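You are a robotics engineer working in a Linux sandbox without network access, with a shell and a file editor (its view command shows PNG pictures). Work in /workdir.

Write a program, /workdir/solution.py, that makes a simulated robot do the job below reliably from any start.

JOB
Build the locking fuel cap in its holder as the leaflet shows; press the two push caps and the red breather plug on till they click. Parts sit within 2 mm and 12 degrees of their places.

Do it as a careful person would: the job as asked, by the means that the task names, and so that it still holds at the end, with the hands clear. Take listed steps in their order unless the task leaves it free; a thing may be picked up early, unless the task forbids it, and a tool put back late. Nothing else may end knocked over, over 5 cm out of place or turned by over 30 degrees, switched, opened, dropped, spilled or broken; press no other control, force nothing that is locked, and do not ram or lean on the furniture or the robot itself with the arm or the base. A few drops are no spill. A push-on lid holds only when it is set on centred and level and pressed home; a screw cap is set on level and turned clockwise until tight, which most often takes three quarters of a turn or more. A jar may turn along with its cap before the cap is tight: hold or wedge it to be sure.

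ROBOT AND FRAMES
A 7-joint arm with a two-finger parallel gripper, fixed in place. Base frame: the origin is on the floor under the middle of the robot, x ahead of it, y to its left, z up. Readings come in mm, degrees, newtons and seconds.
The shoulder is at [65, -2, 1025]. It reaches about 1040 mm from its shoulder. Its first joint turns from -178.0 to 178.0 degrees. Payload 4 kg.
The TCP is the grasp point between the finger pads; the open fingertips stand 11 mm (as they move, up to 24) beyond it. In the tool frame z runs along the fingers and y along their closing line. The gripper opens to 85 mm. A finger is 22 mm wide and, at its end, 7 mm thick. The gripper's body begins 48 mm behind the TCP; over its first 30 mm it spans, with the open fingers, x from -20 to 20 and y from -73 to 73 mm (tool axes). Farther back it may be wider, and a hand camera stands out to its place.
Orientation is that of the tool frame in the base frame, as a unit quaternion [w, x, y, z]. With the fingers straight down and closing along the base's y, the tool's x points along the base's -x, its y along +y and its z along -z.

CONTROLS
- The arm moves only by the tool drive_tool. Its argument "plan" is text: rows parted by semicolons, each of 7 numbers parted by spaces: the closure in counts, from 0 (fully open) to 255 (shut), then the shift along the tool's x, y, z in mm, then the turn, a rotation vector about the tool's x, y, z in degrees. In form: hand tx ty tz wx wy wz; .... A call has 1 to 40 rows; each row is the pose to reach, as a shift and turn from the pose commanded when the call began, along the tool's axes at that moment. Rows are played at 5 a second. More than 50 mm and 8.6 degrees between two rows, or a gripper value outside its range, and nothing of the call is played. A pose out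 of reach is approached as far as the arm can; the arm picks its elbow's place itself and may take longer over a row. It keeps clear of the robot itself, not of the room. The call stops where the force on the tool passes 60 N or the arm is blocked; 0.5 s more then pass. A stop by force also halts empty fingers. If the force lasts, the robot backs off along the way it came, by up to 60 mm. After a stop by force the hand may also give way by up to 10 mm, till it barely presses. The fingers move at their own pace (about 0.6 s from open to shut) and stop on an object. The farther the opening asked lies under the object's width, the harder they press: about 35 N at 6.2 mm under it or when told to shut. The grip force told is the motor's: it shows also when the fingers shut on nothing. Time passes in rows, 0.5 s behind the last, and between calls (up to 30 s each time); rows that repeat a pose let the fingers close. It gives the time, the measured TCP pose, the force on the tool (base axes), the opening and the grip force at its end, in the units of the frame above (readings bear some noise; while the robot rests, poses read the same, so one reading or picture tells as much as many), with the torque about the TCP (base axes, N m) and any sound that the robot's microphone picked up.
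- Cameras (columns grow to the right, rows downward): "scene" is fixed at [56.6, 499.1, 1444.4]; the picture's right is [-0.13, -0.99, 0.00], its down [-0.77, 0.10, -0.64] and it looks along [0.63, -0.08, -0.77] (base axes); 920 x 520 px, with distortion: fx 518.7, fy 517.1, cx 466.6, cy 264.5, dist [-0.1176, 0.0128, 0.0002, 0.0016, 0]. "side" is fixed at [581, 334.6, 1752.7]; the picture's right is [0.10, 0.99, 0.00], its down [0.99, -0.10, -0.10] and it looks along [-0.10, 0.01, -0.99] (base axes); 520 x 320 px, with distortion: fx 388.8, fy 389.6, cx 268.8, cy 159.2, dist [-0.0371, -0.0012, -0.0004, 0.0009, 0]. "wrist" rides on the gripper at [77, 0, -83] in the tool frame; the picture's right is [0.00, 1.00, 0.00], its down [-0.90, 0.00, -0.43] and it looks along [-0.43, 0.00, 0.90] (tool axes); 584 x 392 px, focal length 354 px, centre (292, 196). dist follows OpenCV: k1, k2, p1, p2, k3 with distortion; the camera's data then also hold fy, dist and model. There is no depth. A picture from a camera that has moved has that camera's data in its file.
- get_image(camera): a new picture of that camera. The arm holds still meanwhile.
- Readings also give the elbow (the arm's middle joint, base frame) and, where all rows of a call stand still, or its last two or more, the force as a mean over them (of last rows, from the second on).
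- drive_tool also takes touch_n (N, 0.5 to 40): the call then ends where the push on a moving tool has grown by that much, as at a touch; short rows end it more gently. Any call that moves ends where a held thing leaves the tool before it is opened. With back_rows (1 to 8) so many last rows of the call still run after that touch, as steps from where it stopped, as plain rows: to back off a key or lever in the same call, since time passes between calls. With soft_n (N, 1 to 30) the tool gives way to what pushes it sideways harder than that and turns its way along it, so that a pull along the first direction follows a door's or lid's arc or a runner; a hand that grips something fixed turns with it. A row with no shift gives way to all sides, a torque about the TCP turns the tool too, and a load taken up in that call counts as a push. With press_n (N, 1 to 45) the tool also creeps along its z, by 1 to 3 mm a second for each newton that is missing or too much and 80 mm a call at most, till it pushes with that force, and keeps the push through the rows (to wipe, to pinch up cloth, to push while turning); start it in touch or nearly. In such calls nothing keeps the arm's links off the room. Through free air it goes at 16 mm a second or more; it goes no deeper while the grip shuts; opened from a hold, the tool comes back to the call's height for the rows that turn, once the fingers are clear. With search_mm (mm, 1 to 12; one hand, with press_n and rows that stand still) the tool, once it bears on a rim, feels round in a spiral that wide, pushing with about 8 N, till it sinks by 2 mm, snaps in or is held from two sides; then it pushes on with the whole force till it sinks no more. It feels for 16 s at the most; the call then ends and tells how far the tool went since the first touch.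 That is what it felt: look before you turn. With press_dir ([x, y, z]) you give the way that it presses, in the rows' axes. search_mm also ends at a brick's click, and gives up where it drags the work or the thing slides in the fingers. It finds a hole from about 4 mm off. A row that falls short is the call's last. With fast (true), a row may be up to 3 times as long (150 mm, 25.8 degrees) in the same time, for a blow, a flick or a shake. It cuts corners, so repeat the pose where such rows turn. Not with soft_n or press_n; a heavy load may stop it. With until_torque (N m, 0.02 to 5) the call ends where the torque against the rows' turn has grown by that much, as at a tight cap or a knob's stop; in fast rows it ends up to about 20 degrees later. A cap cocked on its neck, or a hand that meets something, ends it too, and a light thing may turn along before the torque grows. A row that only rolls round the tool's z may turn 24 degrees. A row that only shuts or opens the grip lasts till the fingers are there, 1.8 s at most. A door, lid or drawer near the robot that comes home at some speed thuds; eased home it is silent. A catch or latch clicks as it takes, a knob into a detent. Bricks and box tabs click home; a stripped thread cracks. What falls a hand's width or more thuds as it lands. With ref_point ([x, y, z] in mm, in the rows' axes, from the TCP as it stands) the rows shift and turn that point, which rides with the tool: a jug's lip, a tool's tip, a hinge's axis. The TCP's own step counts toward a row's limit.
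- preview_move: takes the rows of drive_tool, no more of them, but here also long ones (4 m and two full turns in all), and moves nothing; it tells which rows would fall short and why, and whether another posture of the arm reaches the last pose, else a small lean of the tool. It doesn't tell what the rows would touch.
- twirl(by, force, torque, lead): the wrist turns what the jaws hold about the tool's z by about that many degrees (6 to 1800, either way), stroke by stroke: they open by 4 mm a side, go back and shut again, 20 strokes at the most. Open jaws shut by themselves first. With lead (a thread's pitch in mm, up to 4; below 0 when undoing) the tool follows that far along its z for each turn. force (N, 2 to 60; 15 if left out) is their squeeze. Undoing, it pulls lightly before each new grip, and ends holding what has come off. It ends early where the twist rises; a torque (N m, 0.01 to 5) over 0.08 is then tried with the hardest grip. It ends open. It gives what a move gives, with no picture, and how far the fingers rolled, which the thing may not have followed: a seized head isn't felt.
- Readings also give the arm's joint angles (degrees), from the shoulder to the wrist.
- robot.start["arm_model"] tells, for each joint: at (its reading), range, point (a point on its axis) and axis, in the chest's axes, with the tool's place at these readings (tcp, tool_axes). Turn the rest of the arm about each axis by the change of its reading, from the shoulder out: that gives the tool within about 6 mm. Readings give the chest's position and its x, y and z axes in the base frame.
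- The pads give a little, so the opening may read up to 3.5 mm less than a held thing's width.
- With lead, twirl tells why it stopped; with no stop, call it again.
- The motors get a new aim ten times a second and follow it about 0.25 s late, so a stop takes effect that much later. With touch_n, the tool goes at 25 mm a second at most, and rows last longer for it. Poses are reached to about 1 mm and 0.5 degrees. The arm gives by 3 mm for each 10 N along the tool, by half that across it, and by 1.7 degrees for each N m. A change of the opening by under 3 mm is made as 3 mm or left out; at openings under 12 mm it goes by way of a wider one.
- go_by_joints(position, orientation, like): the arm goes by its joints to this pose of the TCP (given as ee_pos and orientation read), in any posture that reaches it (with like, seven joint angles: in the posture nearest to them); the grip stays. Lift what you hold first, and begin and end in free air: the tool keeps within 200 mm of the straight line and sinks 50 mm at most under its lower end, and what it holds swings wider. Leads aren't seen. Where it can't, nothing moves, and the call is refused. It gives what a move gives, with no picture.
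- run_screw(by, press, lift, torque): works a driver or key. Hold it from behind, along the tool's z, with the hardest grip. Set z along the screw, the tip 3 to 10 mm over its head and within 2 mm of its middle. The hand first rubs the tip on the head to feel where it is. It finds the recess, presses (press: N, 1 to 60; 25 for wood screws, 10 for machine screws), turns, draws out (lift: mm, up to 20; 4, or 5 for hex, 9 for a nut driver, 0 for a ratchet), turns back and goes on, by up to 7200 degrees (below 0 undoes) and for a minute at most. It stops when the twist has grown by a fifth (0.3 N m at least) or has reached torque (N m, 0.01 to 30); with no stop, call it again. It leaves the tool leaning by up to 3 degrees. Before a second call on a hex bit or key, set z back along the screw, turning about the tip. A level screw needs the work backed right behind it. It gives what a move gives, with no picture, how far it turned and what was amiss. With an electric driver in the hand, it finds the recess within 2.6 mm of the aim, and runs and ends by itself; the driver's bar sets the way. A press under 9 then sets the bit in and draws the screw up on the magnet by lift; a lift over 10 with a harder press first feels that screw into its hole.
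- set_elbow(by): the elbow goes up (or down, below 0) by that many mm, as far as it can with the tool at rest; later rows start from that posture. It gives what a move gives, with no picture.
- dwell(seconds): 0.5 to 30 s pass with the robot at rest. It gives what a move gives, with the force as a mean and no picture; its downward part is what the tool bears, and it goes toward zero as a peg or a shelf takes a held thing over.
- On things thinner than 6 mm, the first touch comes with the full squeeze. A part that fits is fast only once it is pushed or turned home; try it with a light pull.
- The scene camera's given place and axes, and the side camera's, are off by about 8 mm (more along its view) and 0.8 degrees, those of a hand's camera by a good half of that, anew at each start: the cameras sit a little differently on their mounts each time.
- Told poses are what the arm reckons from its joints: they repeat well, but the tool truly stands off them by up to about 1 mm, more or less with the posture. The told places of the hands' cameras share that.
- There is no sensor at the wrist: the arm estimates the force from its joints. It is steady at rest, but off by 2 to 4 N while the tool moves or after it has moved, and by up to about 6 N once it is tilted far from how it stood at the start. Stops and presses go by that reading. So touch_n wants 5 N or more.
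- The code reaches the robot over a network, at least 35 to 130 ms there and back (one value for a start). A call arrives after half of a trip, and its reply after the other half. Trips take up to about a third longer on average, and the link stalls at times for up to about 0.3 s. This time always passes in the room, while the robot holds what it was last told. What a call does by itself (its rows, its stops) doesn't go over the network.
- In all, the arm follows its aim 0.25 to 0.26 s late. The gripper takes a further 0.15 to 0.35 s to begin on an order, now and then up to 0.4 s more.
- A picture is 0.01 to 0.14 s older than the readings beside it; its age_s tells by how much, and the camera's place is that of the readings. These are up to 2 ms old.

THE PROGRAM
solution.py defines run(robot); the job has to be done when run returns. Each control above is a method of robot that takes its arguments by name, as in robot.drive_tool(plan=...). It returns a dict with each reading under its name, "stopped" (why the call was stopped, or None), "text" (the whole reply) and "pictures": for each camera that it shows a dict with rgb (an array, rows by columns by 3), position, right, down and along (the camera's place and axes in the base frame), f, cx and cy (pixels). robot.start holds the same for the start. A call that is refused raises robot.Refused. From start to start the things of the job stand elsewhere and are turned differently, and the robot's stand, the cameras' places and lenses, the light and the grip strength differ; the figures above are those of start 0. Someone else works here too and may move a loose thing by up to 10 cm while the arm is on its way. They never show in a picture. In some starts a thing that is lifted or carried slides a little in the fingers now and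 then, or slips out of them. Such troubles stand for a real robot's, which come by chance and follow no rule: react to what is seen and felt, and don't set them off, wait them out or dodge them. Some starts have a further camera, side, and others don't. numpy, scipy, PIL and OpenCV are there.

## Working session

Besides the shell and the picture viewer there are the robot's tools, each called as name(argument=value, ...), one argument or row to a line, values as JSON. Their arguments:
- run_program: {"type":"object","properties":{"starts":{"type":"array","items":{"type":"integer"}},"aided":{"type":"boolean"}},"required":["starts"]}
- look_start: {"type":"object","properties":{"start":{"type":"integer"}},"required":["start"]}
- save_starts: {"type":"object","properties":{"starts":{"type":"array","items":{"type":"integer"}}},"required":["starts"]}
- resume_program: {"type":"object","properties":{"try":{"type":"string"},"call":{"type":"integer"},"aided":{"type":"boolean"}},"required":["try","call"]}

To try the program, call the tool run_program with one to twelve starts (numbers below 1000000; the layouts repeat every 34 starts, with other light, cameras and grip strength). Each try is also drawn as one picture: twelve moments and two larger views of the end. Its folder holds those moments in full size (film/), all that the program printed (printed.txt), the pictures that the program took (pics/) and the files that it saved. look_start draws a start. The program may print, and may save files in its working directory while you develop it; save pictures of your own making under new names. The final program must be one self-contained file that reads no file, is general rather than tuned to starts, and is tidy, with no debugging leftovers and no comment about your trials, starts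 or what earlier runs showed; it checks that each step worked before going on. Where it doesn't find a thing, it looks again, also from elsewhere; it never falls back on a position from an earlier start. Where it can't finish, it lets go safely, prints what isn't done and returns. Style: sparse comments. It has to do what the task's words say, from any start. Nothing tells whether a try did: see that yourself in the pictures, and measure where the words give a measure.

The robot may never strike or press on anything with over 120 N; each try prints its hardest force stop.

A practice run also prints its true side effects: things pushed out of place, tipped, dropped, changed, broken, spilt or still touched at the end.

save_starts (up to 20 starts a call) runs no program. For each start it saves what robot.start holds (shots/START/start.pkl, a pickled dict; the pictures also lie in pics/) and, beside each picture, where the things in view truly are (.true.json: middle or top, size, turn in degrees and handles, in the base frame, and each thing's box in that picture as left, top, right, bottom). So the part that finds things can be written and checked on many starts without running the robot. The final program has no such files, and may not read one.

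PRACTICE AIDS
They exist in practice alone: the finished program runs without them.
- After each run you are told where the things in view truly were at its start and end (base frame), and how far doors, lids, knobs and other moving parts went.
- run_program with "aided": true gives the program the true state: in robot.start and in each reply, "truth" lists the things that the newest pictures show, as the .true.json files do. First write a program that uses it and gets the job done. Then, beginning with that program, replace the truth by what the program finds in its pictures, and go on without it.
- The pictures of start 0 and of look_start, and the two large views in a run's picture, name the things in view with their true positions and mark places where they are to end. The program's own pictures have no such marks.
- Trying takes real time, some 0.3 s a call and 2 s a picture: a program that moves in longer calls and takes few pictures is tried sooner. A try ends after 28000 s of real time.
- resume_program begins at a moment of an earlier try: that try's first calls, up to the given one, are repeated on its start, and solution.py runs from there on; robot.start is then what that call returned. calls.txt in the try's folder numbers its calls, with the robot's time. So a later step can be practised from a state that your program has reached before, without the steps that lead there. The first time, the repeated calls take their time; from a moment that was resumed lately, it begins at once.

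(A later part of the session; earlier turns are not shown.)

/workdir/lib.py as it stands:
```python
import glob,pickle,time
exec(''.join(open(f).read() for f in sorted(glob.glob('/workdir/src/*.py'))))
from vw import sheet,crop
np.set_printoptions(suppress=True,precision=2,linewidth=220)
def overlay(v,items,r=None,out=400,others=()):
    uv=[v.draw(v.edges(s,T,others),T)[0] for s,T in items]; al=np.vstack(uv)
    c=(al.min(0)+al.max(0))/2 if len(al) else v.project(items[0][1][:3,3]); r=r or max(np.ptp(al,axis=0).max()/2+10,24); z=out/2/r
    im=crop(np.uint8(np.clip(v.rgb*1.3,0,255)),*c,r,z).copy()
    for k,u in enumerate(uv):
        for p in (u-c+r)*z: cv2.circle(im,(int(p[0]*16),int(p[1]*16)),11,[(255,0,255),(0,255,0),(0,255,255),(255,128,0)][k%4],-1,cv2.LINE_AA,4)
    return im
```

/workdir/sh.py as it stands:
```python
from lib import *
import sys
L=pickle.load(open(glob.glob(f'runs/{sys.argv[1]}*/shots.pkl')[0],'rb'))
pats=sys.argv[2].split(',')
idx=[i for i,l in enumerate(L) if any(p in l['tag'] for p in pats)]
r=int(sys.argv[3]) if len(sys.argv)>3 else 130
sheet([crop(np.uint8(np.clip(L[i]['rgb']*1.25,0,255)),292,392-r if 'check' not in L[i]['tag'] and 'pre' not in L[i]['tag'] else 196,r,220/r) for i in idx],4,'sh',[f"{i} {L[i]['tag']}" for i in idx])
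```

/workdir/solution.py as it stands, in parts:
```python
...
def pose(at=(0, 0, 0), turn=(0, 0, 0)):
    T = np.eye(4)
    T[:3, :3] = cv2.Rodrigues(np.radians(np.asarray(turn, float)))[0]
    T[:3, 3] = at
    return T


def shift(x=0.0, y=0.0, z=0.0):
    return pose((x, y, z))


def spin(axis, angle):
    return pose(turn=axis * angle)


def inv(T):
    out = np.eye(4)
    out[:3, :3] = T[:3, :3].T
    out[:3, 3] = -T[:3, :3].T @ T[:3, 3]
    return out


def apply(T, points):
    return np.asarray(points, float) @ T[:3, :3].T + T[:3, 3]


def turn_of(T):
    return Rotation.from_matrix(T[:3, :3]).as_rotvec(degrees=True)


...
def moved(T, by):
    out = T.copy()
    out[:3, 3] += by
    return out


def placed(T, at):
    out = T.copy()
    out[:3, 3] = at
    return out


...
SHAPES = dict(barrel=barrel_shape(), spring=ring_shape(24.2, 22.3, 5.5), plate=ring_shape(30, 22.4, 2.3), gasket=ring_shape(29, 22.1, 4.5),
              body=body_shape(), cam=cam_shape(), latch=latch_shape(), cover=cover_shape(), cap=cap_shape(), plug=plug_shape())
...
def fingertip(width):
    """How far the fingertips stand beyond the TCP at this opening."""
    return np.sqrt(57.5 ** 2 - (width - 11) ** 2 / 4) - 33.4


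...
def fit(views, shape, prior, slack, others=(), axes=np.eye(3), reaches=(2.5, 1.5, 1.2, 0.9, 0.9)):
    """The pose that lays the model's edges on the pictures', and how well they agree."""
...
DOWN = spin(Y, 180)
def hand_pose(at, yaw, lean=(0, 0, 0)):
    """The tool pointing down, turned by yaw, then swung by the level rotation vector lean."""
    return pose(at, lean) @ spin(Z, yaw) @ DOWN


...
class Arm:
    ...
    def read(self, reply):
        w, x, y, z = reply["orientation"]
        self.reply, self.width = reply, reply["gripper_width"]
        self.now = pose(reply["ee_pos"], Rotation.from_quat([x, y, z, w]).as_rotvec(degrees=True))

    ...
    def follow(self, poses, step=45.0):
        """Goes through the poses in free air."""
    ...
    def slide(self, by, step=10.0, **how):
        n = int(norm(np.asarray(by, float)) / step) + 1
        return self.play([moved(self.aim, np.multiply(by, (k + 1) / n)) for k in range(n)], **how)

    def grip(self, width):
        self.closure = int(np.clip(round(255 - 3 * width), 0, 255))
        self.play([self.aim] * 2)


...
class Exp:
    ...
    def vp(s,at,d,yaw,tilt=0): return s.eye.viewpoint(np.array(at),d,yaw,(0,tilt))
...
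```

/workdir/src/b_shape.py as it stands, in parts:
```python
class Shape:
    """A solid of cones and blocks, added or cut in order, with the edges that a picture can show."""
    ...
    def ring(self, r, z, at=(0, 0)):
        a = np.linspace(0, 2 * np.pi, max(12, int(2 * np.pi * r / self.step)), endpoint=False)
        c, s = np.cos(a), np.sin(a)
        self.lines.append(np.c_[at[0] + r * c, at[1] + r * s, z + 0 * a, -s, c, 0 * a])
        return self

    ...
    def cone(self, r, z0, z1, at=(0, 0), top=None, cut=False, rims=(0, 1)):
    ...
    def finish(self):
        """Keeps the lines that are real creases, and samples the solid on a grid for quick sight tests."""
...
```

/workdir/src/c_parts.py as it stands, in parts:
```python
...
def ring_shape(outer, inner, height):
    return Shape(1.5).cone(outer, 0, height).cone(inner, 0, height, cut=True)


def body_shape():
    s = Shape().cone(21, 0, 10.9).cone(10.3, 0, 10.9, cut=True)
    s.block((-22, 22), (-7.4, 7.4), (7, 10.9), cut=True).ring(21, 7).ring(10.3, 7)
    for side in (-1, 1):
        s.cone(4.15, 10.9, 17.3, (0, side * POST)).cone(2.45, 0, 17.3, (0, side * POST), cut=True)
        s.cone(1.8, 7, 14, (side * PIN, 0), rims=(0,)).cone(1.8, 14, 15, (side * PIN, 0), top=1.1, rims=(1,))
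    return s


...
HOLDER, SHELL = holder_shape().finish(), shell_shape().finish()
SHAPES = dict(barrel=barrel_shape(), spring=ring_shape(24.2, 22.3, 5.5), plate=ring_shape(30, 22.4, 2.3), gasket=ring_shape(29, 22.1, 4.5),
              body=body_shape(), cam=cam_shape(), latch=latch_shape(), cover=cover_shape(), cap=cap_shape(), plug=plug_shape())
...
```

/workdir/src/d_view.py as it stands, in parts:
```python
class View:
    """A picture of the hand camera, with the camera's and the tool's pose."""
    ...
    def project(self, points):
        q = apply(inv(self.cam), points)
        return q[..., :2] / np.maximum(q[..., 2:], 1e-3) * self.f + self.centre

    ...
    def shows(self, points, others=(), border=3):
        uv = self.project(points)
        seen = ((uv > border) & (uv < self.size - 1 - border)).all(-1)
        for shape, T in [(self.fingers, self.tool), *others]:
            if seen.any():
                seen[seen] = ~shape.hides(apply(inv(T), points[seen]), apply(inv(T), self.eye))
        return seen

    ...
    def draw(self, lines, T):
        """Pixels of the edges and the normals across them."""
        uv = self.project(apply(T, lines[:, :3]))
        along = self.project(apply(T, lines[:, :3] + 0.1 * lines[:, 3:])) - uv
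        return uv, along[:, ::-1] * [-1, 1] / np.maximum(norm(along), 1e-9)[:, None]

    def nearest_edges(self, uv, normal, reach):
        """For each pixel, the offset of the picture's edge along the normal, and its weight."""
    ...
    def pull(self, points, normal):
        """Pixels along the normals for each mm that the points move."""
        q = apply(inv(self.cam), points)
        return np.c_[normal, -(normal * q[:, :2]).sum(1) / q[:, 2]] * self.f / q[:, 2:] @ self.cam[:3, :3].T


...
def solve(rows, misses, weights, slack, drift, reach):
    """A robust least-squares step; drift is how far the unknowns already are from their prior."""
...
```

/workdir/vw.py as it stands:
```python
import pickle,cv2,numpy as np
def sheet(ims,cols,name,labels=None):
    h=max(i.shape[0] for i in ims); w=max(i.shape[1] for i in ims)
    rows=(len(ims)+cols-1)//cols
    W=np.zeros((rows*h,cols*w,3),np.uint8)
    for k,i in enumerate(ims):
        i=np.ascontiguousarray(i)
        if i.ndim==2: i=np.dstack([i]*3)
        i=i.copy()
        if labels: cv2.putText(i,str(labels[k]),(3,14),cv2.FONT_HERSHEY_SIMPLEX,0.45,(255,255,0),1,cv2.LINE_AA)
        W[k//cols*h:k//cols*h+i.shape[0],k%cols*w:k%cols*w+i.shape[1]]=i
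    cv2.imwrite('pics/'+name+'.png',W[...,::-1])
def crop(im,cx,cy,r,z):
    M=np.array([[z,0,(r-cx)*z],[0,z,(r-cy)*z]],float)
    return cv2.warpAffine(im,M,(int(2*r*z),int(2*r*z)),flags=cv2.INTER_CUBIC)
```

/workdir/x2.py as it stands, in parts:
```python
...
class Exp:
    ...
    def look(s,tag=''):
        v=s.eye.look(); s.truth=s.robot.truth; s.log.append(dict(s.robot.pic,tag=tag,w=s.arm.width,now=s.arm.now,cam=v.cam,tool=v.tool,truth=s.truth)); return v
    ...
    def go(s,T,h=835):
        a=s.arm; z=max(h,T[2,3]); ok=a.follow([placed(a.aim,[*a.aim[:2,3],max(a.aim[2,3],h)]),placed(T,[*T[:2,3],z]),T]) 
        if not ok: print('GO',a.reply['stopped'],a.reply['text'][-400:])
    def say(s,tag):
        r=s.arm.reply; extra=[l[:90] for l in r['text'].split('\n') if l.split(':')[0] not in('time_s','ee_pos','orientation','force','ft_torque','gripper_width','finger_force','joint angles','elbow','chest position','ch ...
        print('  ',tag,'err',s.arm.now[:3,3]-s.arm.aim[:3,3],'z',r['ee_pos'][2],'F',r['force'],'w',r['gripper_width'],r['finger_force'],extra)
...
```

resume_program(
  try="009_start0",
  call=13,
  aided=true,
)

```text
start 0: the program ran to its end; ended at 115 s after 78 calls; force stops 0; side effects: none; picture: runs/010_start0/film.png
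truly, at the start (base frame, mm): fuel cap barrel middle [412.0, 339.0, 755.0], turned -75.0 degrees; seal spring middle [364.0, 548.0, 763.0], turned -58.0 degrees; seal plate middle [415.0, 466.0, 761.0], turned -58.0 degrees; rubber gasket middle [282.0, 497.0, 762.0], turned -58.0 degrees; latch body middle [503.0, 573.0, 749.0], turned 21.0 degrees; drive cam middle [602.0, 267.0, 745.0], turned -11.0 degrees; brass latch middle [717.0, 197.0, 757.0], turned -50.0 degrees; brass latch middle [748.0, 148.0, 757.0], turned -64.0 degrees; latch cover middle [748.0, 249.0, 761.0], turned -48.0 degrees; push cap middle [491.0, 318.0, 745.0], turned 162.0 degrees; push cap middle [486.0, 269.0, 745.0], turned 7.0 degrees; breather plug middle [571.0, 458.0, 746.0], turned 97.0 degrees; ring board middle [348.0, 481.0, 751.0], turned -58.0 degrees
truly, at the end (base frame, mm): fuel cap barrel middle [558.0, 360.0, 768.0], turned 135.0 degrees; seal spring middle [558.0, 360.0, 756.0], turned -43.0 degrees; seal plate middle [558.0, 360.0, 760.0], turned -43.0 degrees; rubber gasket middle [300.0, 447.0, 759.0], turned 65.0 degrees; latch body middle [503.0, 573.0, 749.0], turned 21.0 degrees; brass latch middle [717.0, 197.0, 757.0], turned -50.0 degrees; brass latch middle [748.0, 148.0, 757.0], turned -64.0 degrees; latch cover middle [748.0, 249.0, 761.0], turned -48.0 degrees; breather plug middle [571.0, 458.0, 746.0], turned 97.0 degrees; ring board middle [348.0, 481.0, 751.0], turned -58.0 degrees; fuel cap shell middle [558.0, 359.0, 771.0], turned -44.0 degrees; leaflet middle [692.0, 647.0, 873.0], turned -44.0 degrees
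 much as was asked; the commanded pos']
   search 0.1 err [0. 0. 0.] z 799.4 F [-1.0, 0.3, 0.4] w 6.9 34.2 ['the tool went since the first touch: [-0.4, -0.5, -20.0]', 'stopped in row 1: it sank and bears again, or is held from two sides; the commanded pose i']
   open err [ 0.1  0.1 -0.1] z 799.3 F [-1.0, 0.4, 0.2] w 12.0 0.1 []
  shell [-0.05  0.04  8.  ] 0.05239407927323603 0.8217364388179312
  seated [-0.16 -0.56  6.26] [ 0.47  0.22 -3.48] 0.550931246206811 [([557.0, 360.0, 768.0], [753.0, 783.0], 0)]
SAVE 1 call 38
== spring
  seen [363.95 547.5  760.22] -58.000000027432236 0.8149015424991352
   down err [ 0.25 -0.   -0.29] z 782.4 F [0.4, 0.8, 0.4] w 58.9 0.1 []
  at [-0.19  0.14 -0.  ] 0.7161088884236009
   grip err [ 0.25 -0.2  -0.29] z 782.4 F [0.4, 0.7, 0.4] w 48.8 34.1 []
  held [-0.33 -0.09  0.  ] [-0.    0.01 -0.  ] 0.6493202981243898 48.8
  held2 [ 0.11 -0.09  0.  ] 0.48271355975031743
  reg [-0.16 -0.13 -0.21] 0.6815333449136701 miss [  0.37   0.54 -16.35] 0.22333682552473988
   enter 0.9 err [ 0.33 -0.24 -0.05] z 776.4 F [-0.2, -0.1, -0.3] w 48.8 34.1 []
   open err [ 0.43 -0.14  0.15] z 776.6 F [-0.1, -0.3, -0.2] w 52.4 0.0 []
  shell [-0.08  0.07  8.03] 0.39715919727646987 0.8287179082890908
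  seated [0.35 0.68 3.02] [ 0.67  0.69 -0.  ] 0.8632704931897375 [([558.0, 360.0, 756.0], [753.0, 759.0], 0)]
SAVE 2 call 60
== plate
  seen [414.84 465.75 760.22] -57.999999982068154 0.9820161951037114
   down err [0.46 0.55 0.36] z 777.7 F [-0.7, -0.4, 0.1] w 70.4 0.1 []
  at [-0.06 -0.51 -0.  ] 0.9688814836908021
   grip err [ 0.16  0.15 -0.14] z 777.2 F [-0.2, 0.2, -0.3] w 60.0 33.9 []
  held [0.15 0.12 0.  ] [ 0.01 -0.01 -0.  ] 0.9456638514030645 60.0
  held2 [ 0.06  0.07 -0.  ] 0.7725891872117862
  reg [-0.24 -0.26 -0.13] 0.6822908950224142 miss [-0.1  -0.02 -9.88] 0.27990108868229413
   enter 5.0 err [0.2  0.22 0.98] z 781.0 F [0.0, 0.2, 0.4] w 60.0 33.6 []
   open err [-0.    0.22  0.78] z 780.8 F [0.0, 0.2, 0.3] w 63.7 0.1 []
  shell [-0.09  0.1   8.03] 0.5894676417187266 0.8510129361193406
  seated [-0.3   0.51 11.05] [-0.08  0.2   0.  ] 0.9540264243320736 [([558.0, 360.0, 760.0], [759.0, 761.0], 0)]
SAVE 3 call 82
== gasket
  seen [282.46 496.85 760.22] -57.99999999460119 0.9414109325205996
   down err [-0.56 -1.05 -1.2 ] z 778.1 F [-0.1, 0.3, -0.2] w 67.6 0.0 []
  at [ 0.12  0.1  -0.  ] 0.8708525840791926
   grip err [-0.16 -1.05 -0.9 ] z 778.4 F [0.0, 0.3, -0.8] w 51.5 0.0 []
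  held [-0.15 -0.28 -0.  ] [0. 0. 0.] 0.04818921142719026 51.5
```

```bash
cd /workdir; head -9 runs/010_start0/printed.txt | cut -c1-200; python sh.py 010 'barrel at,barrel hover,stuck,barrel in,spring in,plate in,gasket at,gasket up' 170
```

```text
SAVE 0 call 14
== barrel
  seen [412.23 339.53 740.22] -75.00530153148621 0.4698219651270877
   down err [-0.23 -0.03 -0.48] z 786.1 F [-0.2, 0.6, 0.0] w 21.6 0.0 []
  at [-0.34 -0.11  0.  ] 0.5896505447558754
   grip err [-0.23 -0.03 -0.28] z 786.3 F [-0.2, 0.6, 0.3] w 6.9 35.1 []
  held [-0.01  0.33 -0.  ] [ 0.   -0.   -0.44] 0.5203627033203667 6.9
  held2 [ 0.    0.24 -0.  ] 0.4121734026628045
  reg [ 0.12  0.06 -0.09] 0.8098849754349368 miss [ -0.04   0.78 -24.44] -0.37086614664912076
```

View /workdir/pics/sh.png

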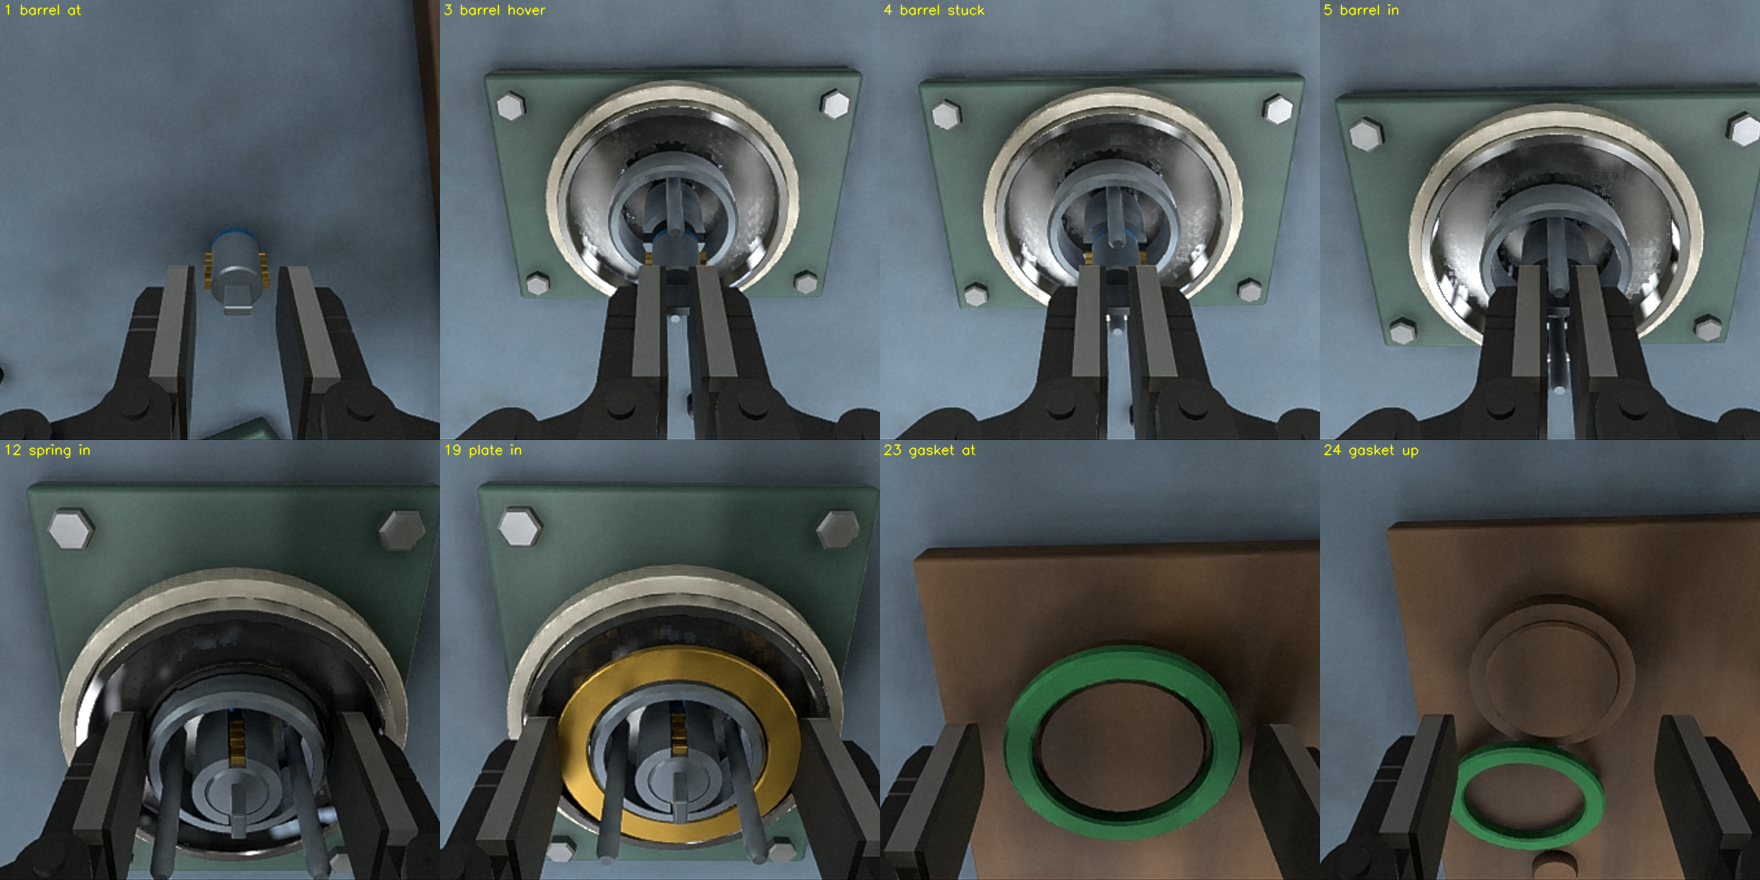

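```bash
cd /workdir; sed -n '/^def run/q;p' x2.py | sed "s#^FROM=.*#FROM='/workdir/runs/010_start0/st3.pkl'#" > xh.py; cat > x3.py <<'E'
def run(robot):
    np.set_printoptions(suppress=True,precision=2,linewidth=200)
    e=Exp(robot); a=e.arm; sh=SHAPES['gasket']
    try:
        P=pose((282.46,496.85,760.22)); yaw=-60
        a.grip(66); G=hand_pose(apply(P,[0,0,2+fingertip(58)]),yaw); e.go(moved(G,Z*25)); a.slide(G[:3,3]-a.aim[:3,3],5); e.say('down'); e.look('a')
        a.grip(56.5); e.say('56.5'); e.look('a 56.5')
        a.slide(Z*1,5); e.say('up1'); a.slide(Z*6,3); e.say('up7'); e.look('a up'); a.slide(Z*-6.5,3); a.grip(66); a.slide(Z*20)
        v=e.look('a after'); P,q=fit([v],sh,P,[2,2,.01,.01,.01,.01]); print(P[:3,3],q)
        a.grip(20); G=hand_pose(apply(P,[0,0,2.4+fingertip(7)]),yaw)@shift(0,25.2,0); a.follow([moved(G,Z*15)]); a.slide(G[:3,3]-a.aim[:3,3],4); e.say('down'); e.look('b')
        a.grip(5); e.say('5'); e.look('b 5'); a.slide(Z*20,5); e.say('up'); v=e.look('b up')
        T,q=fit([v],sh,moved(P,Z*20),[2,2,.1,2,2,.01]); print((inv(v.tool)@T)[:3,3],turn_of(T),q,[(t['centre'],t['foot_top_z'],t['tilt']) for t in e.truth if 'gasket' in t['name']])
        a.grip(0); e.say('0'); v=e.look('b 0')
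        T,q=fit([v],sh,T,[2,2,.1,2,2,.01]); print((inv(v.tool)@T)[:3,3],turn_of(T),q,[(t['centre'],t['foot_top_z'],t['tilt']) for t in e.truth if 'gasket' in t['name']])
    finally:
        pickle.dump(e.log,open('shots.pkl','wb'))
E
cat src/*.py xh.py x3.py > solution.py; python -c "import solution"; grep -c . runs/010_start0/calls.txt
```

```text
91
```

resume_program(
  try="010_start0",
  call=82,
  aided=true,
)

```text
start 0: the program ran to its end; ended at 128 s after 24 calls; force stops 0; side effects: none; picture: runs/011_start0/film.png
truly, at the start (base frame, mm): fuel cap barrel middle [412.0, 339.0, 755.0], turned -75.0 degrees; seal spring middle [364.0, 548.0, 763.0], turned -58.0 degrees; seal plate middle [415.0, 466.0, 761.0], turned -58.0 degrees; rubber gasket middle [282.0, 497.0, 762.0], turned -58.0 degrees; latch body middle [503.0, 573.0, 749.0], turned 21.0 degrees; drive cam middle [602.0, 267.0, 745.0], turned -11.0 degrees; brass latch middle [717.0, 197.0, 757.0], turned -50.0 degrees; brass latch middle [748.0, 148.0, 757.0], turned -64.0 degrees; latch cover middle [748.0, 249.0, 761.0], turned -48.0 degrees; push cap middle [491.0, 318.0, 745.0], turned 162.0 degrees; push cap middle [486.0, 269.0, 745.0], turned 7.0 degrees; breather plug middle [571.0, 458.0, 746.0], turned 97.0 degrees; ring board middle [348.0, 481.0, 751.0], turned -58.0 degrees
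truly, at the end (base frame, mm): seal spring middle [558.0, 360.0, 756.0], turned -43.0 degrees; seal plate middle [558.0, 360.0, 760.0], turned -43.0 degrees; rubber gasket middle [283.0, 497.0, 762.0], turned -58.0 degrees; latch body middle [503.0, 573.0, 749.0], turned 21.0 degrees; brass latch middle [717.0, 197.0, 757.0], turned -50.0 degrees; brass latch middle [748.0, 148.0, 757.0], turned -64.0 degrees; latch cover middle [748.0, 249.0, 761.0], turned -48.0 degrees; breather plug middle [571.0, 458.0, 746.0], turned 97.0 degrees; ring board middle [348.0, 482.0, 751.0], turned -58.0 degrees; leaflet middle [692.0, 647.0, 873.0], turned -44.0 degrees
   down err [-0.56 -0.25  0.5 ] z 781.8 F [0.3, 0.2, -0.2] w 65.5 0.1 []
   56.5 err [-0.36 -0.25  1.  ] z 782.3 F [1.0, 0.3, 1.5] w 57.3 0.6 []
   up1 err [-0.46 -0.35  0.2 ] z 782.5 F [0.5, 0.1, 1.2] w 57.3 0.7 []
   up7 err [-0.46 -0.25  0.5 ] z 788.8 F [0.4, 0.5, 0.4] w 56.8 0.0 []
[281.95 496.45 760.22] 0.9317227325660573
   down err [-0.38 -0.45  0.12] z 786.8 F [0.4, 1.4, -0.3] w 19.6 0.1 []
   5 err [0.52 0.65 2.32] z 789.0 F [1.2, 1.1, 3.9] w 5.5 0.0 []
   up err [ 0.02 -0.25  0.82] z 807.5 F [0.1, 1.4, -0.9] w 6.0 0.0 []
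[  0.13 -25.18  27.2 ] [ 0.42 -0.34  0.  ] 0.1938943118689069 [([283.0, 497.0, 762.0], [760.0, 765.0], 0)]
   0 err [ 0.12 -0.25  0.82] z 807.5 F [0.1, 1.4, -0.9] w 0.0 28.4 []
[  0.13 -25.22  27.11] [ 0.43 -1.16  0.  ] 0.1640969913940838 [([283.0, 497.0, 762.0], [760.0, 765.0], 0)]
```

```bash
cd /workdir; python sh.py 011 'a,b' 125
```

```text
(no output)
```

View /workdir/pics/sh.png

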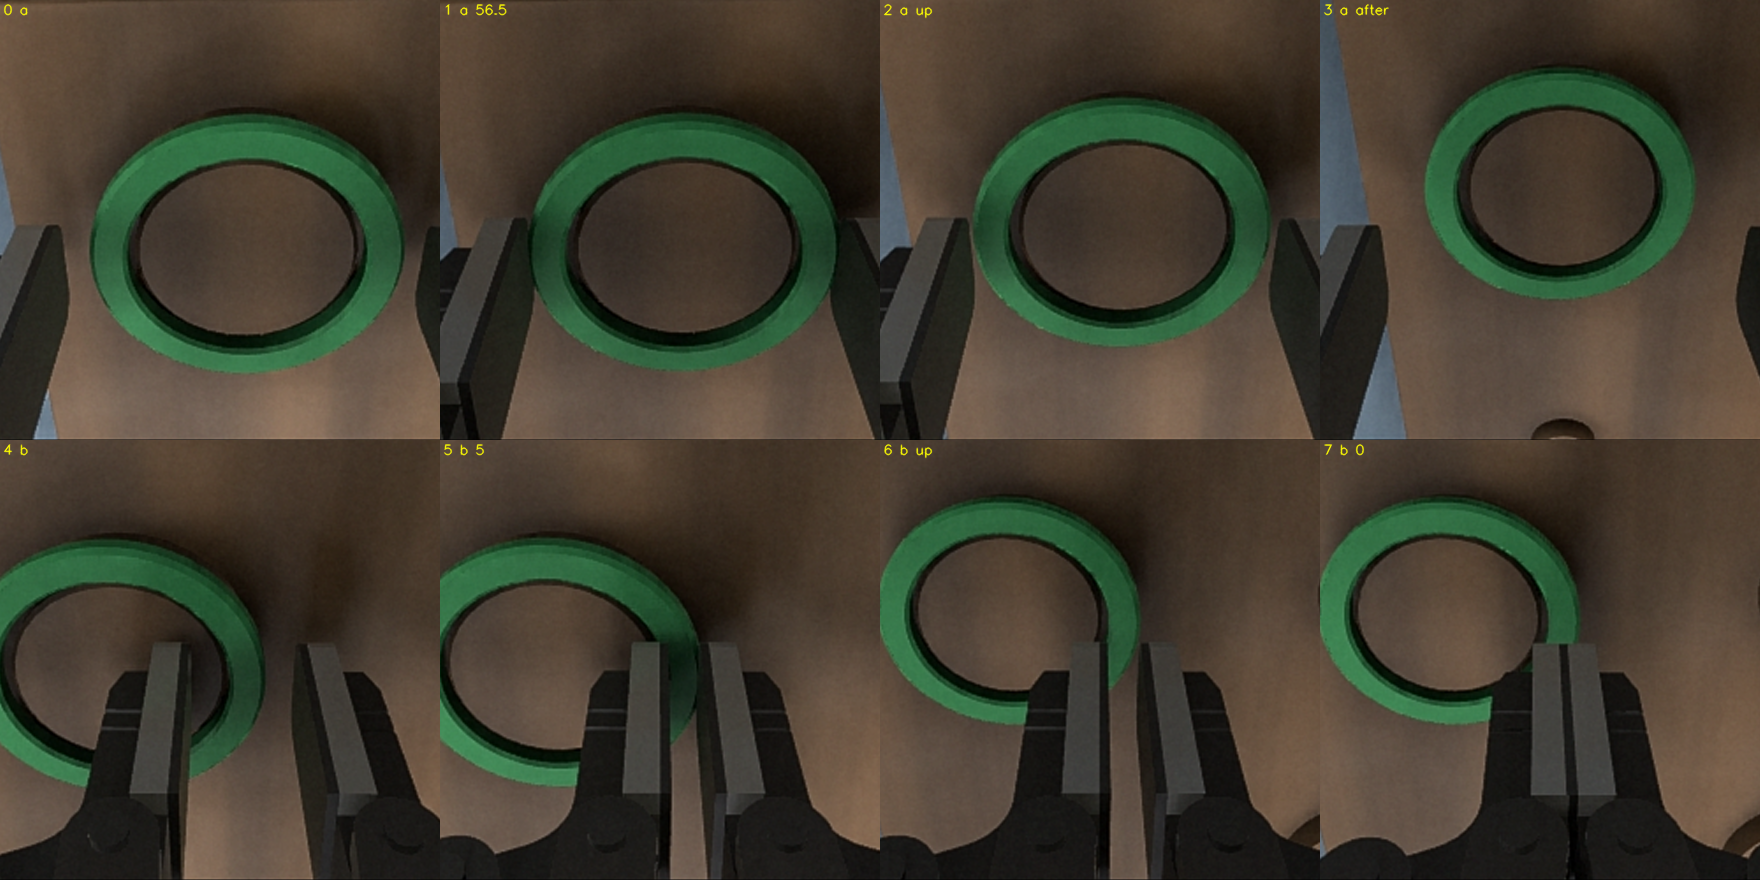

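```bash
cd /workdir; cat > x3.py <<'E'
def run(robot):
    np.set_printoptions(suppress=True,precision=2,linewidth=200)
    e=Exp(robot); a=e.arm; sh=SHAPES['gasket']
    try:
        P=pose((282.46,496.85,760.22)); yaw=-60
        for w in (56,54.5,53,51,48):
            a.grip(66); G=hand_pose(apply(P,[0,0,-3.5+fingertip(56)]),yaw); e.go(moved(G,Z*20),h=790)
            v=e.look('pre'); P,q=fit([v],sh,P,[2,2,.01,.01,.01,.01]); print('==',w,P[:3,3],q)
            if q<.6: return
            G=hand_pose(apply(P,[0,0,-3.5+fingertip(56)]),yaw)
            a.slide(G[:3,3]-a.aim[:3,3],5); e.say('down')
            a.grip(w); e.say('grip'); v=e.look('g %g'%w); print([(t['centre'],t['foot_top_z'],t['tilt'],t['size']) for t in e.truth if 'gasket' in t['name']])
            a.slide(Z*2,1); e.say('up2'); a.slide(Z*6,3); e.say('up8'); e.look('g up'); print([(t['centre'],t['foot_top_z'],t['tilt'],t['size']) for t in e.truth if 'gasket' in t['name']]); a.slide(Z*-7.5,3); a.grip(66)
    finally:
        pickle.dump(e.log,open('shots.pkl','wb'))
E
cat src/*.py xh.py x3.py > solution.py; python -c "import solution"
```

```text
(no output)
```

resume_program(
  try="010_start0",
  call=82,
  aided=true,
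)

```text
start 0: the program ran to its end; ended at 156 s after 48 calls; force stops 0; side effects: none; picture: runs/012_start0/film.png
truly, at the start (base frame, mm): fuel cap barrel middle [412.0, 339.0, 755.0], turned -75.0 degrees; seal spring middle [364.0, 548.0, 763.0], turned -58.0 degrees; seal plate middle [415.0, 466.0, 761.0], turned -58.0 degrees; rubber gasket middle [282.0, 497.0, 762.0], turned -58.0 degrees; latch body middle [503.0, 573.0, 749.0], turned 21.0 degrees; drive cam middle [602.0, 267.0, 745.0], turned -11.0 degrees; brass latch middle [717.0, 197.0, 757.0], turned -50.0 degrees; brass latch middle [748.0, 148.0, 757.0], turned -64.0 degrees; latch cover middle [748.0, 249.0, 761.0], turned -48.0 degrees; push cap middle [491.0, 318.0, 745.0], turned 162.0 degrees; push cap middle [486.0, 269.0, 745.0], turned 7.0 degrees; breather plug middle [571.0, 458.0, 746.0], turned 97.0 degrees; ring board middle [348.0, 481.0, 751.0], turned -58.0 degrees
truly, at the end (base frame, mm): seal plate middle [558.0, 360.0, 760.0], turned -43.0 degrees; rubber gasket middle [268.0, 501.0, 762.0], turned -120.0 degrees; latch body middle [503.0, 573.0, 749.0], turned 21.0 degrees; brass latch middle [717.0, 197.0, 757.0], turned -50.0 degrees; brass latch middle [748.0, 148.0, 757.0], turned -64.0 degrees; latch cover middle [748.0, 249.0, 761.0], turned -48.0 degrees; breather plug middle [571.0, 458.0, 746.0], turned 97.0 degrees; ring board middle [348.0, 482.0, 751.0], turned -58.0 degrees; fuel cap shell middle [558.0, 359.0, 771.0], turned -44.0 degrees; leaflet middle [692.0, 647.0, 873.0], turned -44.0 degrees
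== 56 [282.43 497.03 760.22] 0.9220292211614325
   down err [ 0.47 -0.13  0.07] z 776.3 F [0.4, 0.0, 0.0] w 65.5 0.1 []
   grip err [ 0.37 -0.13  0.27] z 776.5 F [0.8, -0.1, 0.1] w 57.5 3.8 []
[([283.0, 497.0, 762.0], [760.0, 765.0], 0, [58.0, 58.0, 5.0])]
   up2 err [0. 0. 0.] z 778.3 F [0.6, -0.3, 0.0] w 56.4 1.0 ['stopped in row 3: the held thing left the tool; the commanded pose is now the measured one']
   up8 err [ 0.3 -0.1  0.4] z 784.7 F [0.8, -0.2, 0.6] w 55.7 0.2 []
[([283.0, 498.0, 762.0], [760.0, 765.0], 0, [58.0, 58.0, 5.0])]
== 54.5 [282.52 497.38 760.22] 0.9237394195744377
   down err [ 0.38 -0.18 -0.13] z 776.1 F [-0.2, 0.9, 0.3] w 66.0 0.1 []
   grip err [ 0.28 -0.18  0.27] z 776.5 F [-0.6, 0.6, 0.9] w 54.7 1.7 []
[([283.0, 498.0, 763.0], [760.0, 765.0], 0, [58.0, 58.0, 5.0])]
   up2 err [ 0.68 -0.18  1.07] z 779.3 F [-0.1, 1.3, -0.3] w 54.5 0.6 []
   up8 err [0.58 0.42 0.17] z 784.4 F [-0.3, 1.1, -0.5] w 54.5 0.3 []
[([283.0, 498.0, 762.0], [760.0, 765.0], 0, [58.0, 58.0, 5.0])]
== 53 [282.87 497.51 760.22] 0.9141714800552978
   down err [-0.57 -0.41 -0.83] z 775.4 F [-0.1, 0.8, -0.2] w 66.0 0.0 []
   grip err [-0.07 -0.51 -0.33] z 775.9 F [0.7, 0.4, 0.7] w 54.5 4.0 []
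[([283.0, 497.0, 763.0], [760.0, 765.0], 0, [58.0, 58.0, 5.0])]
   up2 err [0. 0. 0.] z 778.4 F [-0.2, 0.7, -0.2] w 53.6 0.7 ['stopped in row 3: the held thing left the tool; the commanded pose is now the measured one']
   up8 err [-0.3 -0.6 -0.2] z 784.2 F [-0.3, 0.2, 0.8] w 53.1 1.1 []
[([282.0, 497.0, 763.0], [760.0, 766.0], 1, [58.0, 58.0, 5.0])]
== 51 [282.44 496.98 760.22] 0.9135645790668818
   down err [ 0.06 -0.28  0.07] z 776.3 F [0.3, 0.0, 0.0] w 66.0 0.0 []
   grip err [ 0.16 -0.18  0.27] z 776.5 F [0.3, 0.3, 1.0] w 54.1 13.2 []
[([283.0, 497.0, 763.0], [760.0, 765.0], 0, [58.0, 58.0, 5.0])]
   up2 err [0. 0. 0.] z 777.4 F [-1.6, 0.4, -0.4] w 51.5 6.3 ['stopped in row 3: the held thing left the tool; the commanded pose is now the measured one']
   up8 err [ 0.  -0.3  0.3] z 783.7 F [-0.3, -0.4, -0.1] w 50.8 2.1 []
[([283.0, 497.0, 765.0], [761.0, 769.0], 2, [58.0, 58.0, 5.0])]
== 48 [282.31 497.47 760.22] 0.2673055105021755
```

```bash
cd /workdir; head -16 runs/012_start0/printed.txt; python sh.py 012 'g ' 125
```

```text
== 56 [282.43 497.03 760.22] 0.9220292211614325
   down err [ 0.47 -0.13  0.07] z 776.3 F [0.4, 0.0, 0.0] w 65.5 0.1 []
   grip err [ 0.37 -0.13  0.27] z 776.5 F [0.8, -0.1, 0.1] w 57.5 3.8 []
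[([283.0, 497.0, 762.0], [760.0, 765.0], 0, [58.0, 58.0, 5.0])]
   up2 err [0. 0. 0.] z 778.3 F [0.6, -0.3, 0.0] w 56.4 1.0 ['stopped in row 3: the held thing left the tool; the commanded pose is now the measured one']
   up8 err [ 0.3 -0.1  0.4] z 784.7 F [0.8, -0.2, 0.6] w 55.7 0.2 []
[([283.0, 498.0, 762.0], [760.0, 765.0], 0, [58.0, 58.0, 5.0])]
== 54.5 [282.52 497.38 760.22] 0.9237394195744377
   down err [ 0.38 -0.18 -0.13] z 776.1 F [-0.2, 0.9, 0.3] w 66.0 0.1 []
   grip err [ 0.28 -0.18  0.27] z 776.5 F [-0.6, 0.6, 0.9] w 54.7 1.7 []
[([283.0, 498.0, 763.0], [760.0, 765.0], 0, [58.0, 58.0, 5.0])]
   up2 err [ 0.68 -0.18  1.07] z 779.3 F [-0.1, 1.3, -0.3] w 54.5 0.6 []
   up8 err [0.58 0.42 0.17] z 784.4 F [-0.3, 1.1, -0.5] w 54.5 0.3 []
[([283.0, 498.0, 762.0], [760.0, 765.0], 0, [58.0, 58.0, 5.0])]
== 53 [282.87 497.51 760.22] 0.9141714800552978
   down err [-0.57 -0.41 -0.83] z 775.4 F [-0.1, 0.8, -0.2] w 66.0 0.0 []
```

View /workdir/pics/sh.png

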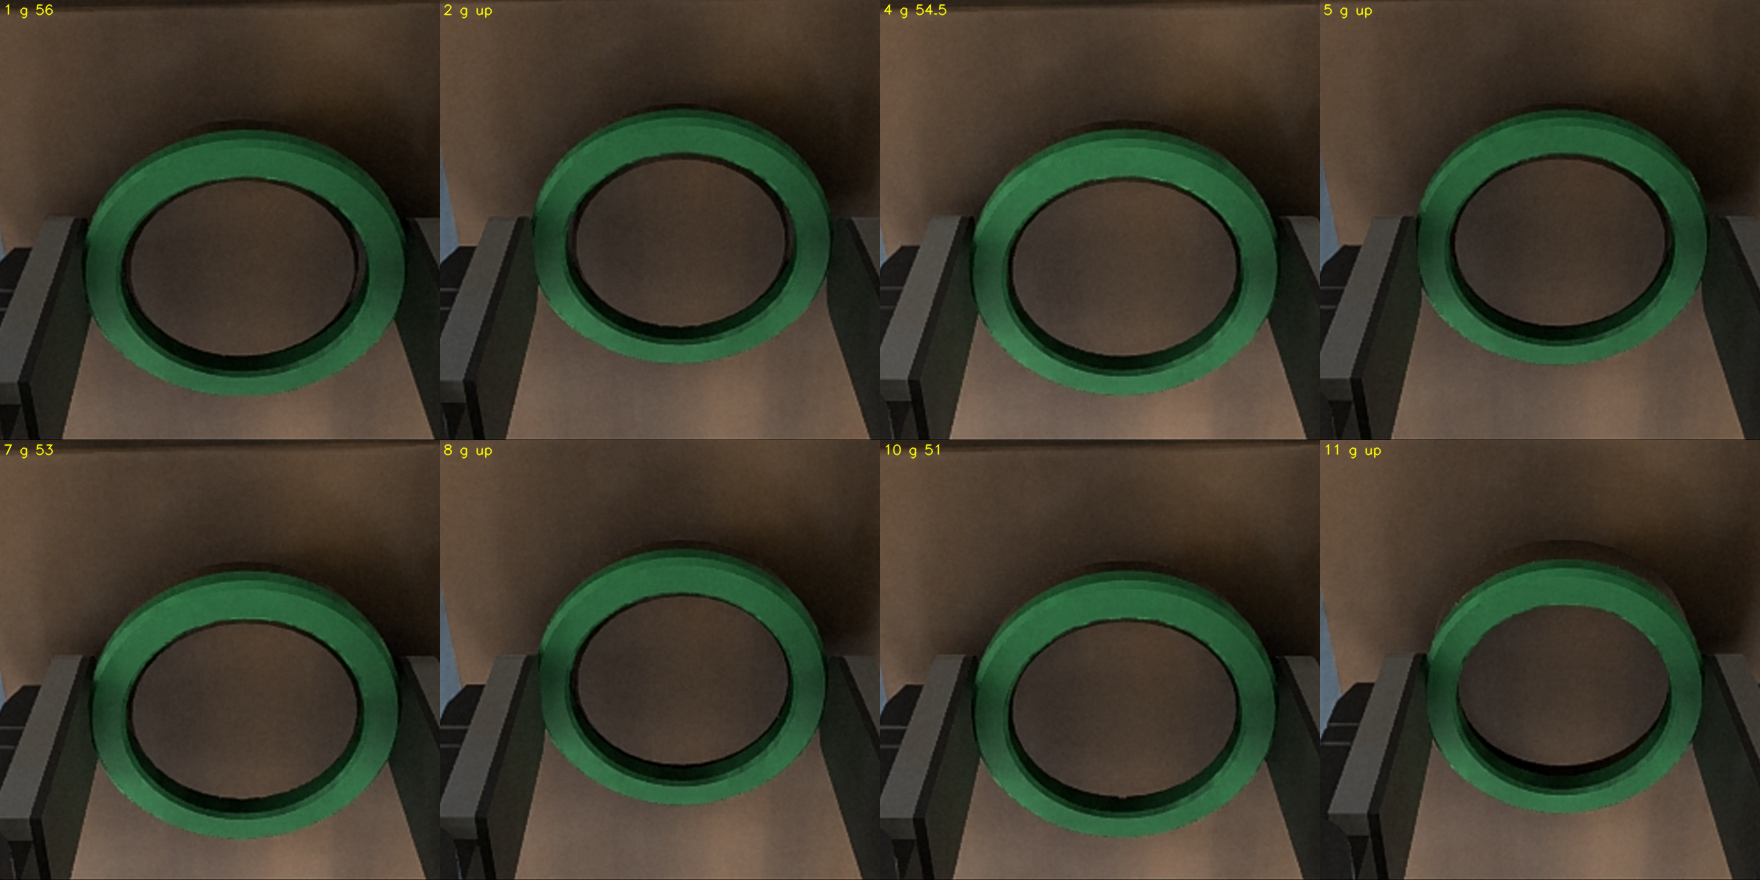

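```bash
cd /workdir; cat > d4.py <<'E'
from lib import *
L=pickle.load(open('runs/010_start0/shots.pkl','rb'))
def V(l):
    v=View(l,l['w']); v.cam=l['cam']; v.tool=l['tool']; return v
def circ(vs,P,r,z,others=()):
    # fit r,z of a level circle
    for it in range(6):
        s=Shape(1).ring(r,z); lines=s.lines[0]; A=[];b=[];W=[]
        for v in vs:
            ln=lines[v.shows(apply(P,lines[:,:3]),others)]
            uv,n=v.draw(ln,P); pull=v.pull(apply(P,ln[:,:3]),n); off,w=v.nearest_edges(uv,n,1.2)
            A.append(np.c_[(pull[:,:2]*ln[:,:2]/r).sum(1),pull[:,2]]); b.append(off); W.append(w)
        st=solve(np.vstack(A),np.concatenate(b),np.concatenate(W),np.array([3.,3]),np.zeros(2),1); r+=st[0]; z+=st[1]
    return round(r,2),round(z,2),round(np.concatenate(W).mean(),2)
v=V(L[24]); P=pose((282.46,496.85,760.22))
for r,z in ((25.5,0),(20.5,2),(20.5,3.5),(20.5,0)): print(circ([v],P,r,z))
s=Shape(1).cone(25.5,-8,0).cone(20.6,0,3).finish()
ims=[overlay(v,[(s,P)],out=600)]
c=v.project(P[:3,3]); ims.append(crop(np.uint8(np.clip(v.rgb*2.2,0,255)),*c,70,300/70))
L2=pickle.load(open('runs/012_start0/shots.pkl','rb')); vs=[V(L2[0])]+[V(L[22]),V(L[23])]
for r,z in ((29,1),(29,3.5),(28,4.5),(23,4.5),(22.1,3.5),(22.1,1),(20.5,3),(20.5,2)): print((r,z),circ(vs,P,r,z))
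v=vs[2]; c=v.project(P[:3,3]); ims.append(crop(np.uint8(np.clip(v.rgb*2.2,0,255)),*c,100,3))
sheet(ims,3,'d4')
E
python d4.py
```

```text
(np.float64(25.37), np.float64(-0.11), np.float32(0.64))
(np.float64(20.86), np.float64(1.81), np.float32(0.75))
(np.float64(19.96), np.float64(3.04), np.float32(0.68))
(np.float64(20.39), np.float64(0.11), np.float32(0.58))
(29, 1) (np.float64(29.29), np.float64(2.13), np.float32(0.75))
(29, 3.5) (np.float64(29.04), np.float64(4.3), np.float32(0.93))
(28, 4.5) (np.float64(28.02), np.float64(5.39), np.float32(0.86))
(23, 4.5) (np.float64(22.55), np.float64(5.59), np.float32(0.95))
(22.1, 3.5) (np.float64(22.05), np.float64(4.46), np.float32(0.99))
(22.1, 1) (np.float64(21.93), np.float64(0.9), np.float32(0.8))
(20.5, 3) (np.float64(20.04), np.float64(2.93), np.float32(0.99))
(20.5, 2) (np.float64(20.94), np.float64(1.81), np.float32(0.98))
```

View /workdir/pics/d4.png

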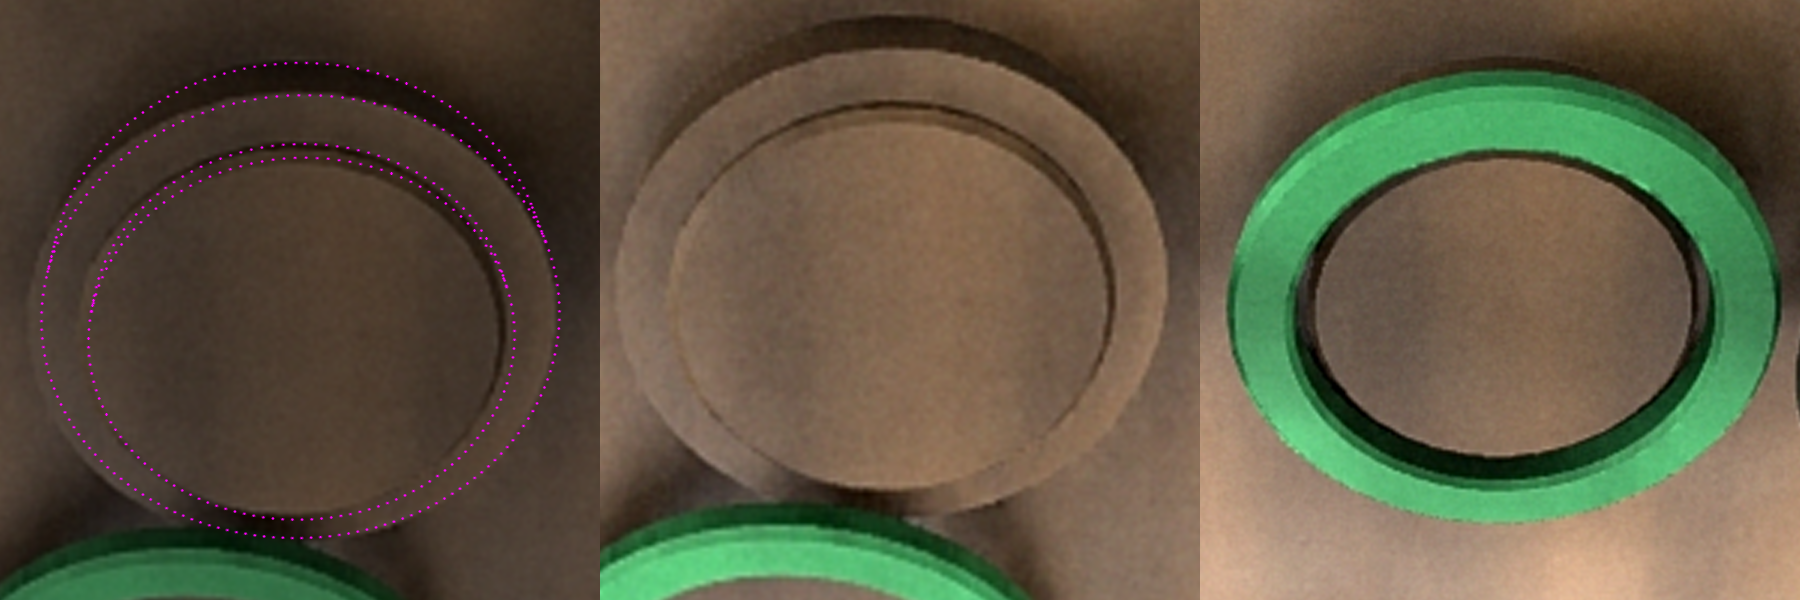

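```bash
cd /workdir; python - <<'E'
s=open('/workdir/src/c_parts.py').read()
s=s.replace("""def body_shape():""","""def gasket_shape():
    s = Shape(1.5).cone(28, 0, 1, top=29, rims=(1,)).cone(29, 1, 4.4, rims=(1,)).cone(29, 4.4, 5.4, top=28, rims=(1,))
    return s.cone(22, 0, 4.4, cut=True, rims=(1,)).cone(22, 4.4, 5.4, top=22.8, cut=True, rims=(1,)).ring(22, 0.01)


def body_shape():""").replace("gasket=ring_shape(29, 22.1, 4.5)","gasket=gasket_shape()")
open('/workdir/src/c_parts.py','w').write(s)
E
cat > x3.py <<'E'
def run(robot):
    np.set_printoptions(suppress=True,precision=2,linewidth=200)
    e=Exp(robot); a=e.arm; sh=SHAPES['gasket']
    tr=lambda:[(t['centre'],t['foot_top_z'],t['tilt']) for t in e.truth if 'gasket' in t['name']]
    try:
        P=pose((282.46,496.85,760.22)); yaw=-60
        for lean,d,w in ((36,2,4),(28,1.3,0),(36,2,0)):
            a.grip(13); e.go(e.vp(P[:3,3],150,yaw),h=810)
            v=e.look('pre'); P,q=fit([v],sh,P,[2,2,.01,.01,.01,.01]); print('==',lean,P[:3,3],q)
            if q<.6: return
            G=placed(spin(Z,yaw),P[:3,3])@shift(0,-25,2.75)@spin(X,lean)@DOWN@shift(z=d-fingertip(7))
            a.follow([G@shift(z=-20)]); a.slide(G[:3,3]-a.aim[:3,3],4); e.say('down'); e.look('g down')
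            a.grip(w); e.say('grip'); v=e.look('g %g'%w); print(tr())
            a.slide(Z*4,1); e.say('up4'); a.slide(Z*20,3); e.say('up24'); v=e.look('g up'); print(tr())
            T0=moved(P,Z*24); T,q=fit([v],sh,T0,[2,2,2,4,4,.01],reaches=(6,4,2.5,1.5,1,1)); print(T[:3,3]-T0[:3,3],turn_of(T),q)
            a.slide(Z*-23,3); a.grip(13); a.slide(-20*G[:3,2])
    finally:
        pickle.dump(e.log,open('shots.pkl','wb'))
E
cat src/*.py xh.py x3.py > solution.py; python -c "import solution"
```

```text
(no output)
```

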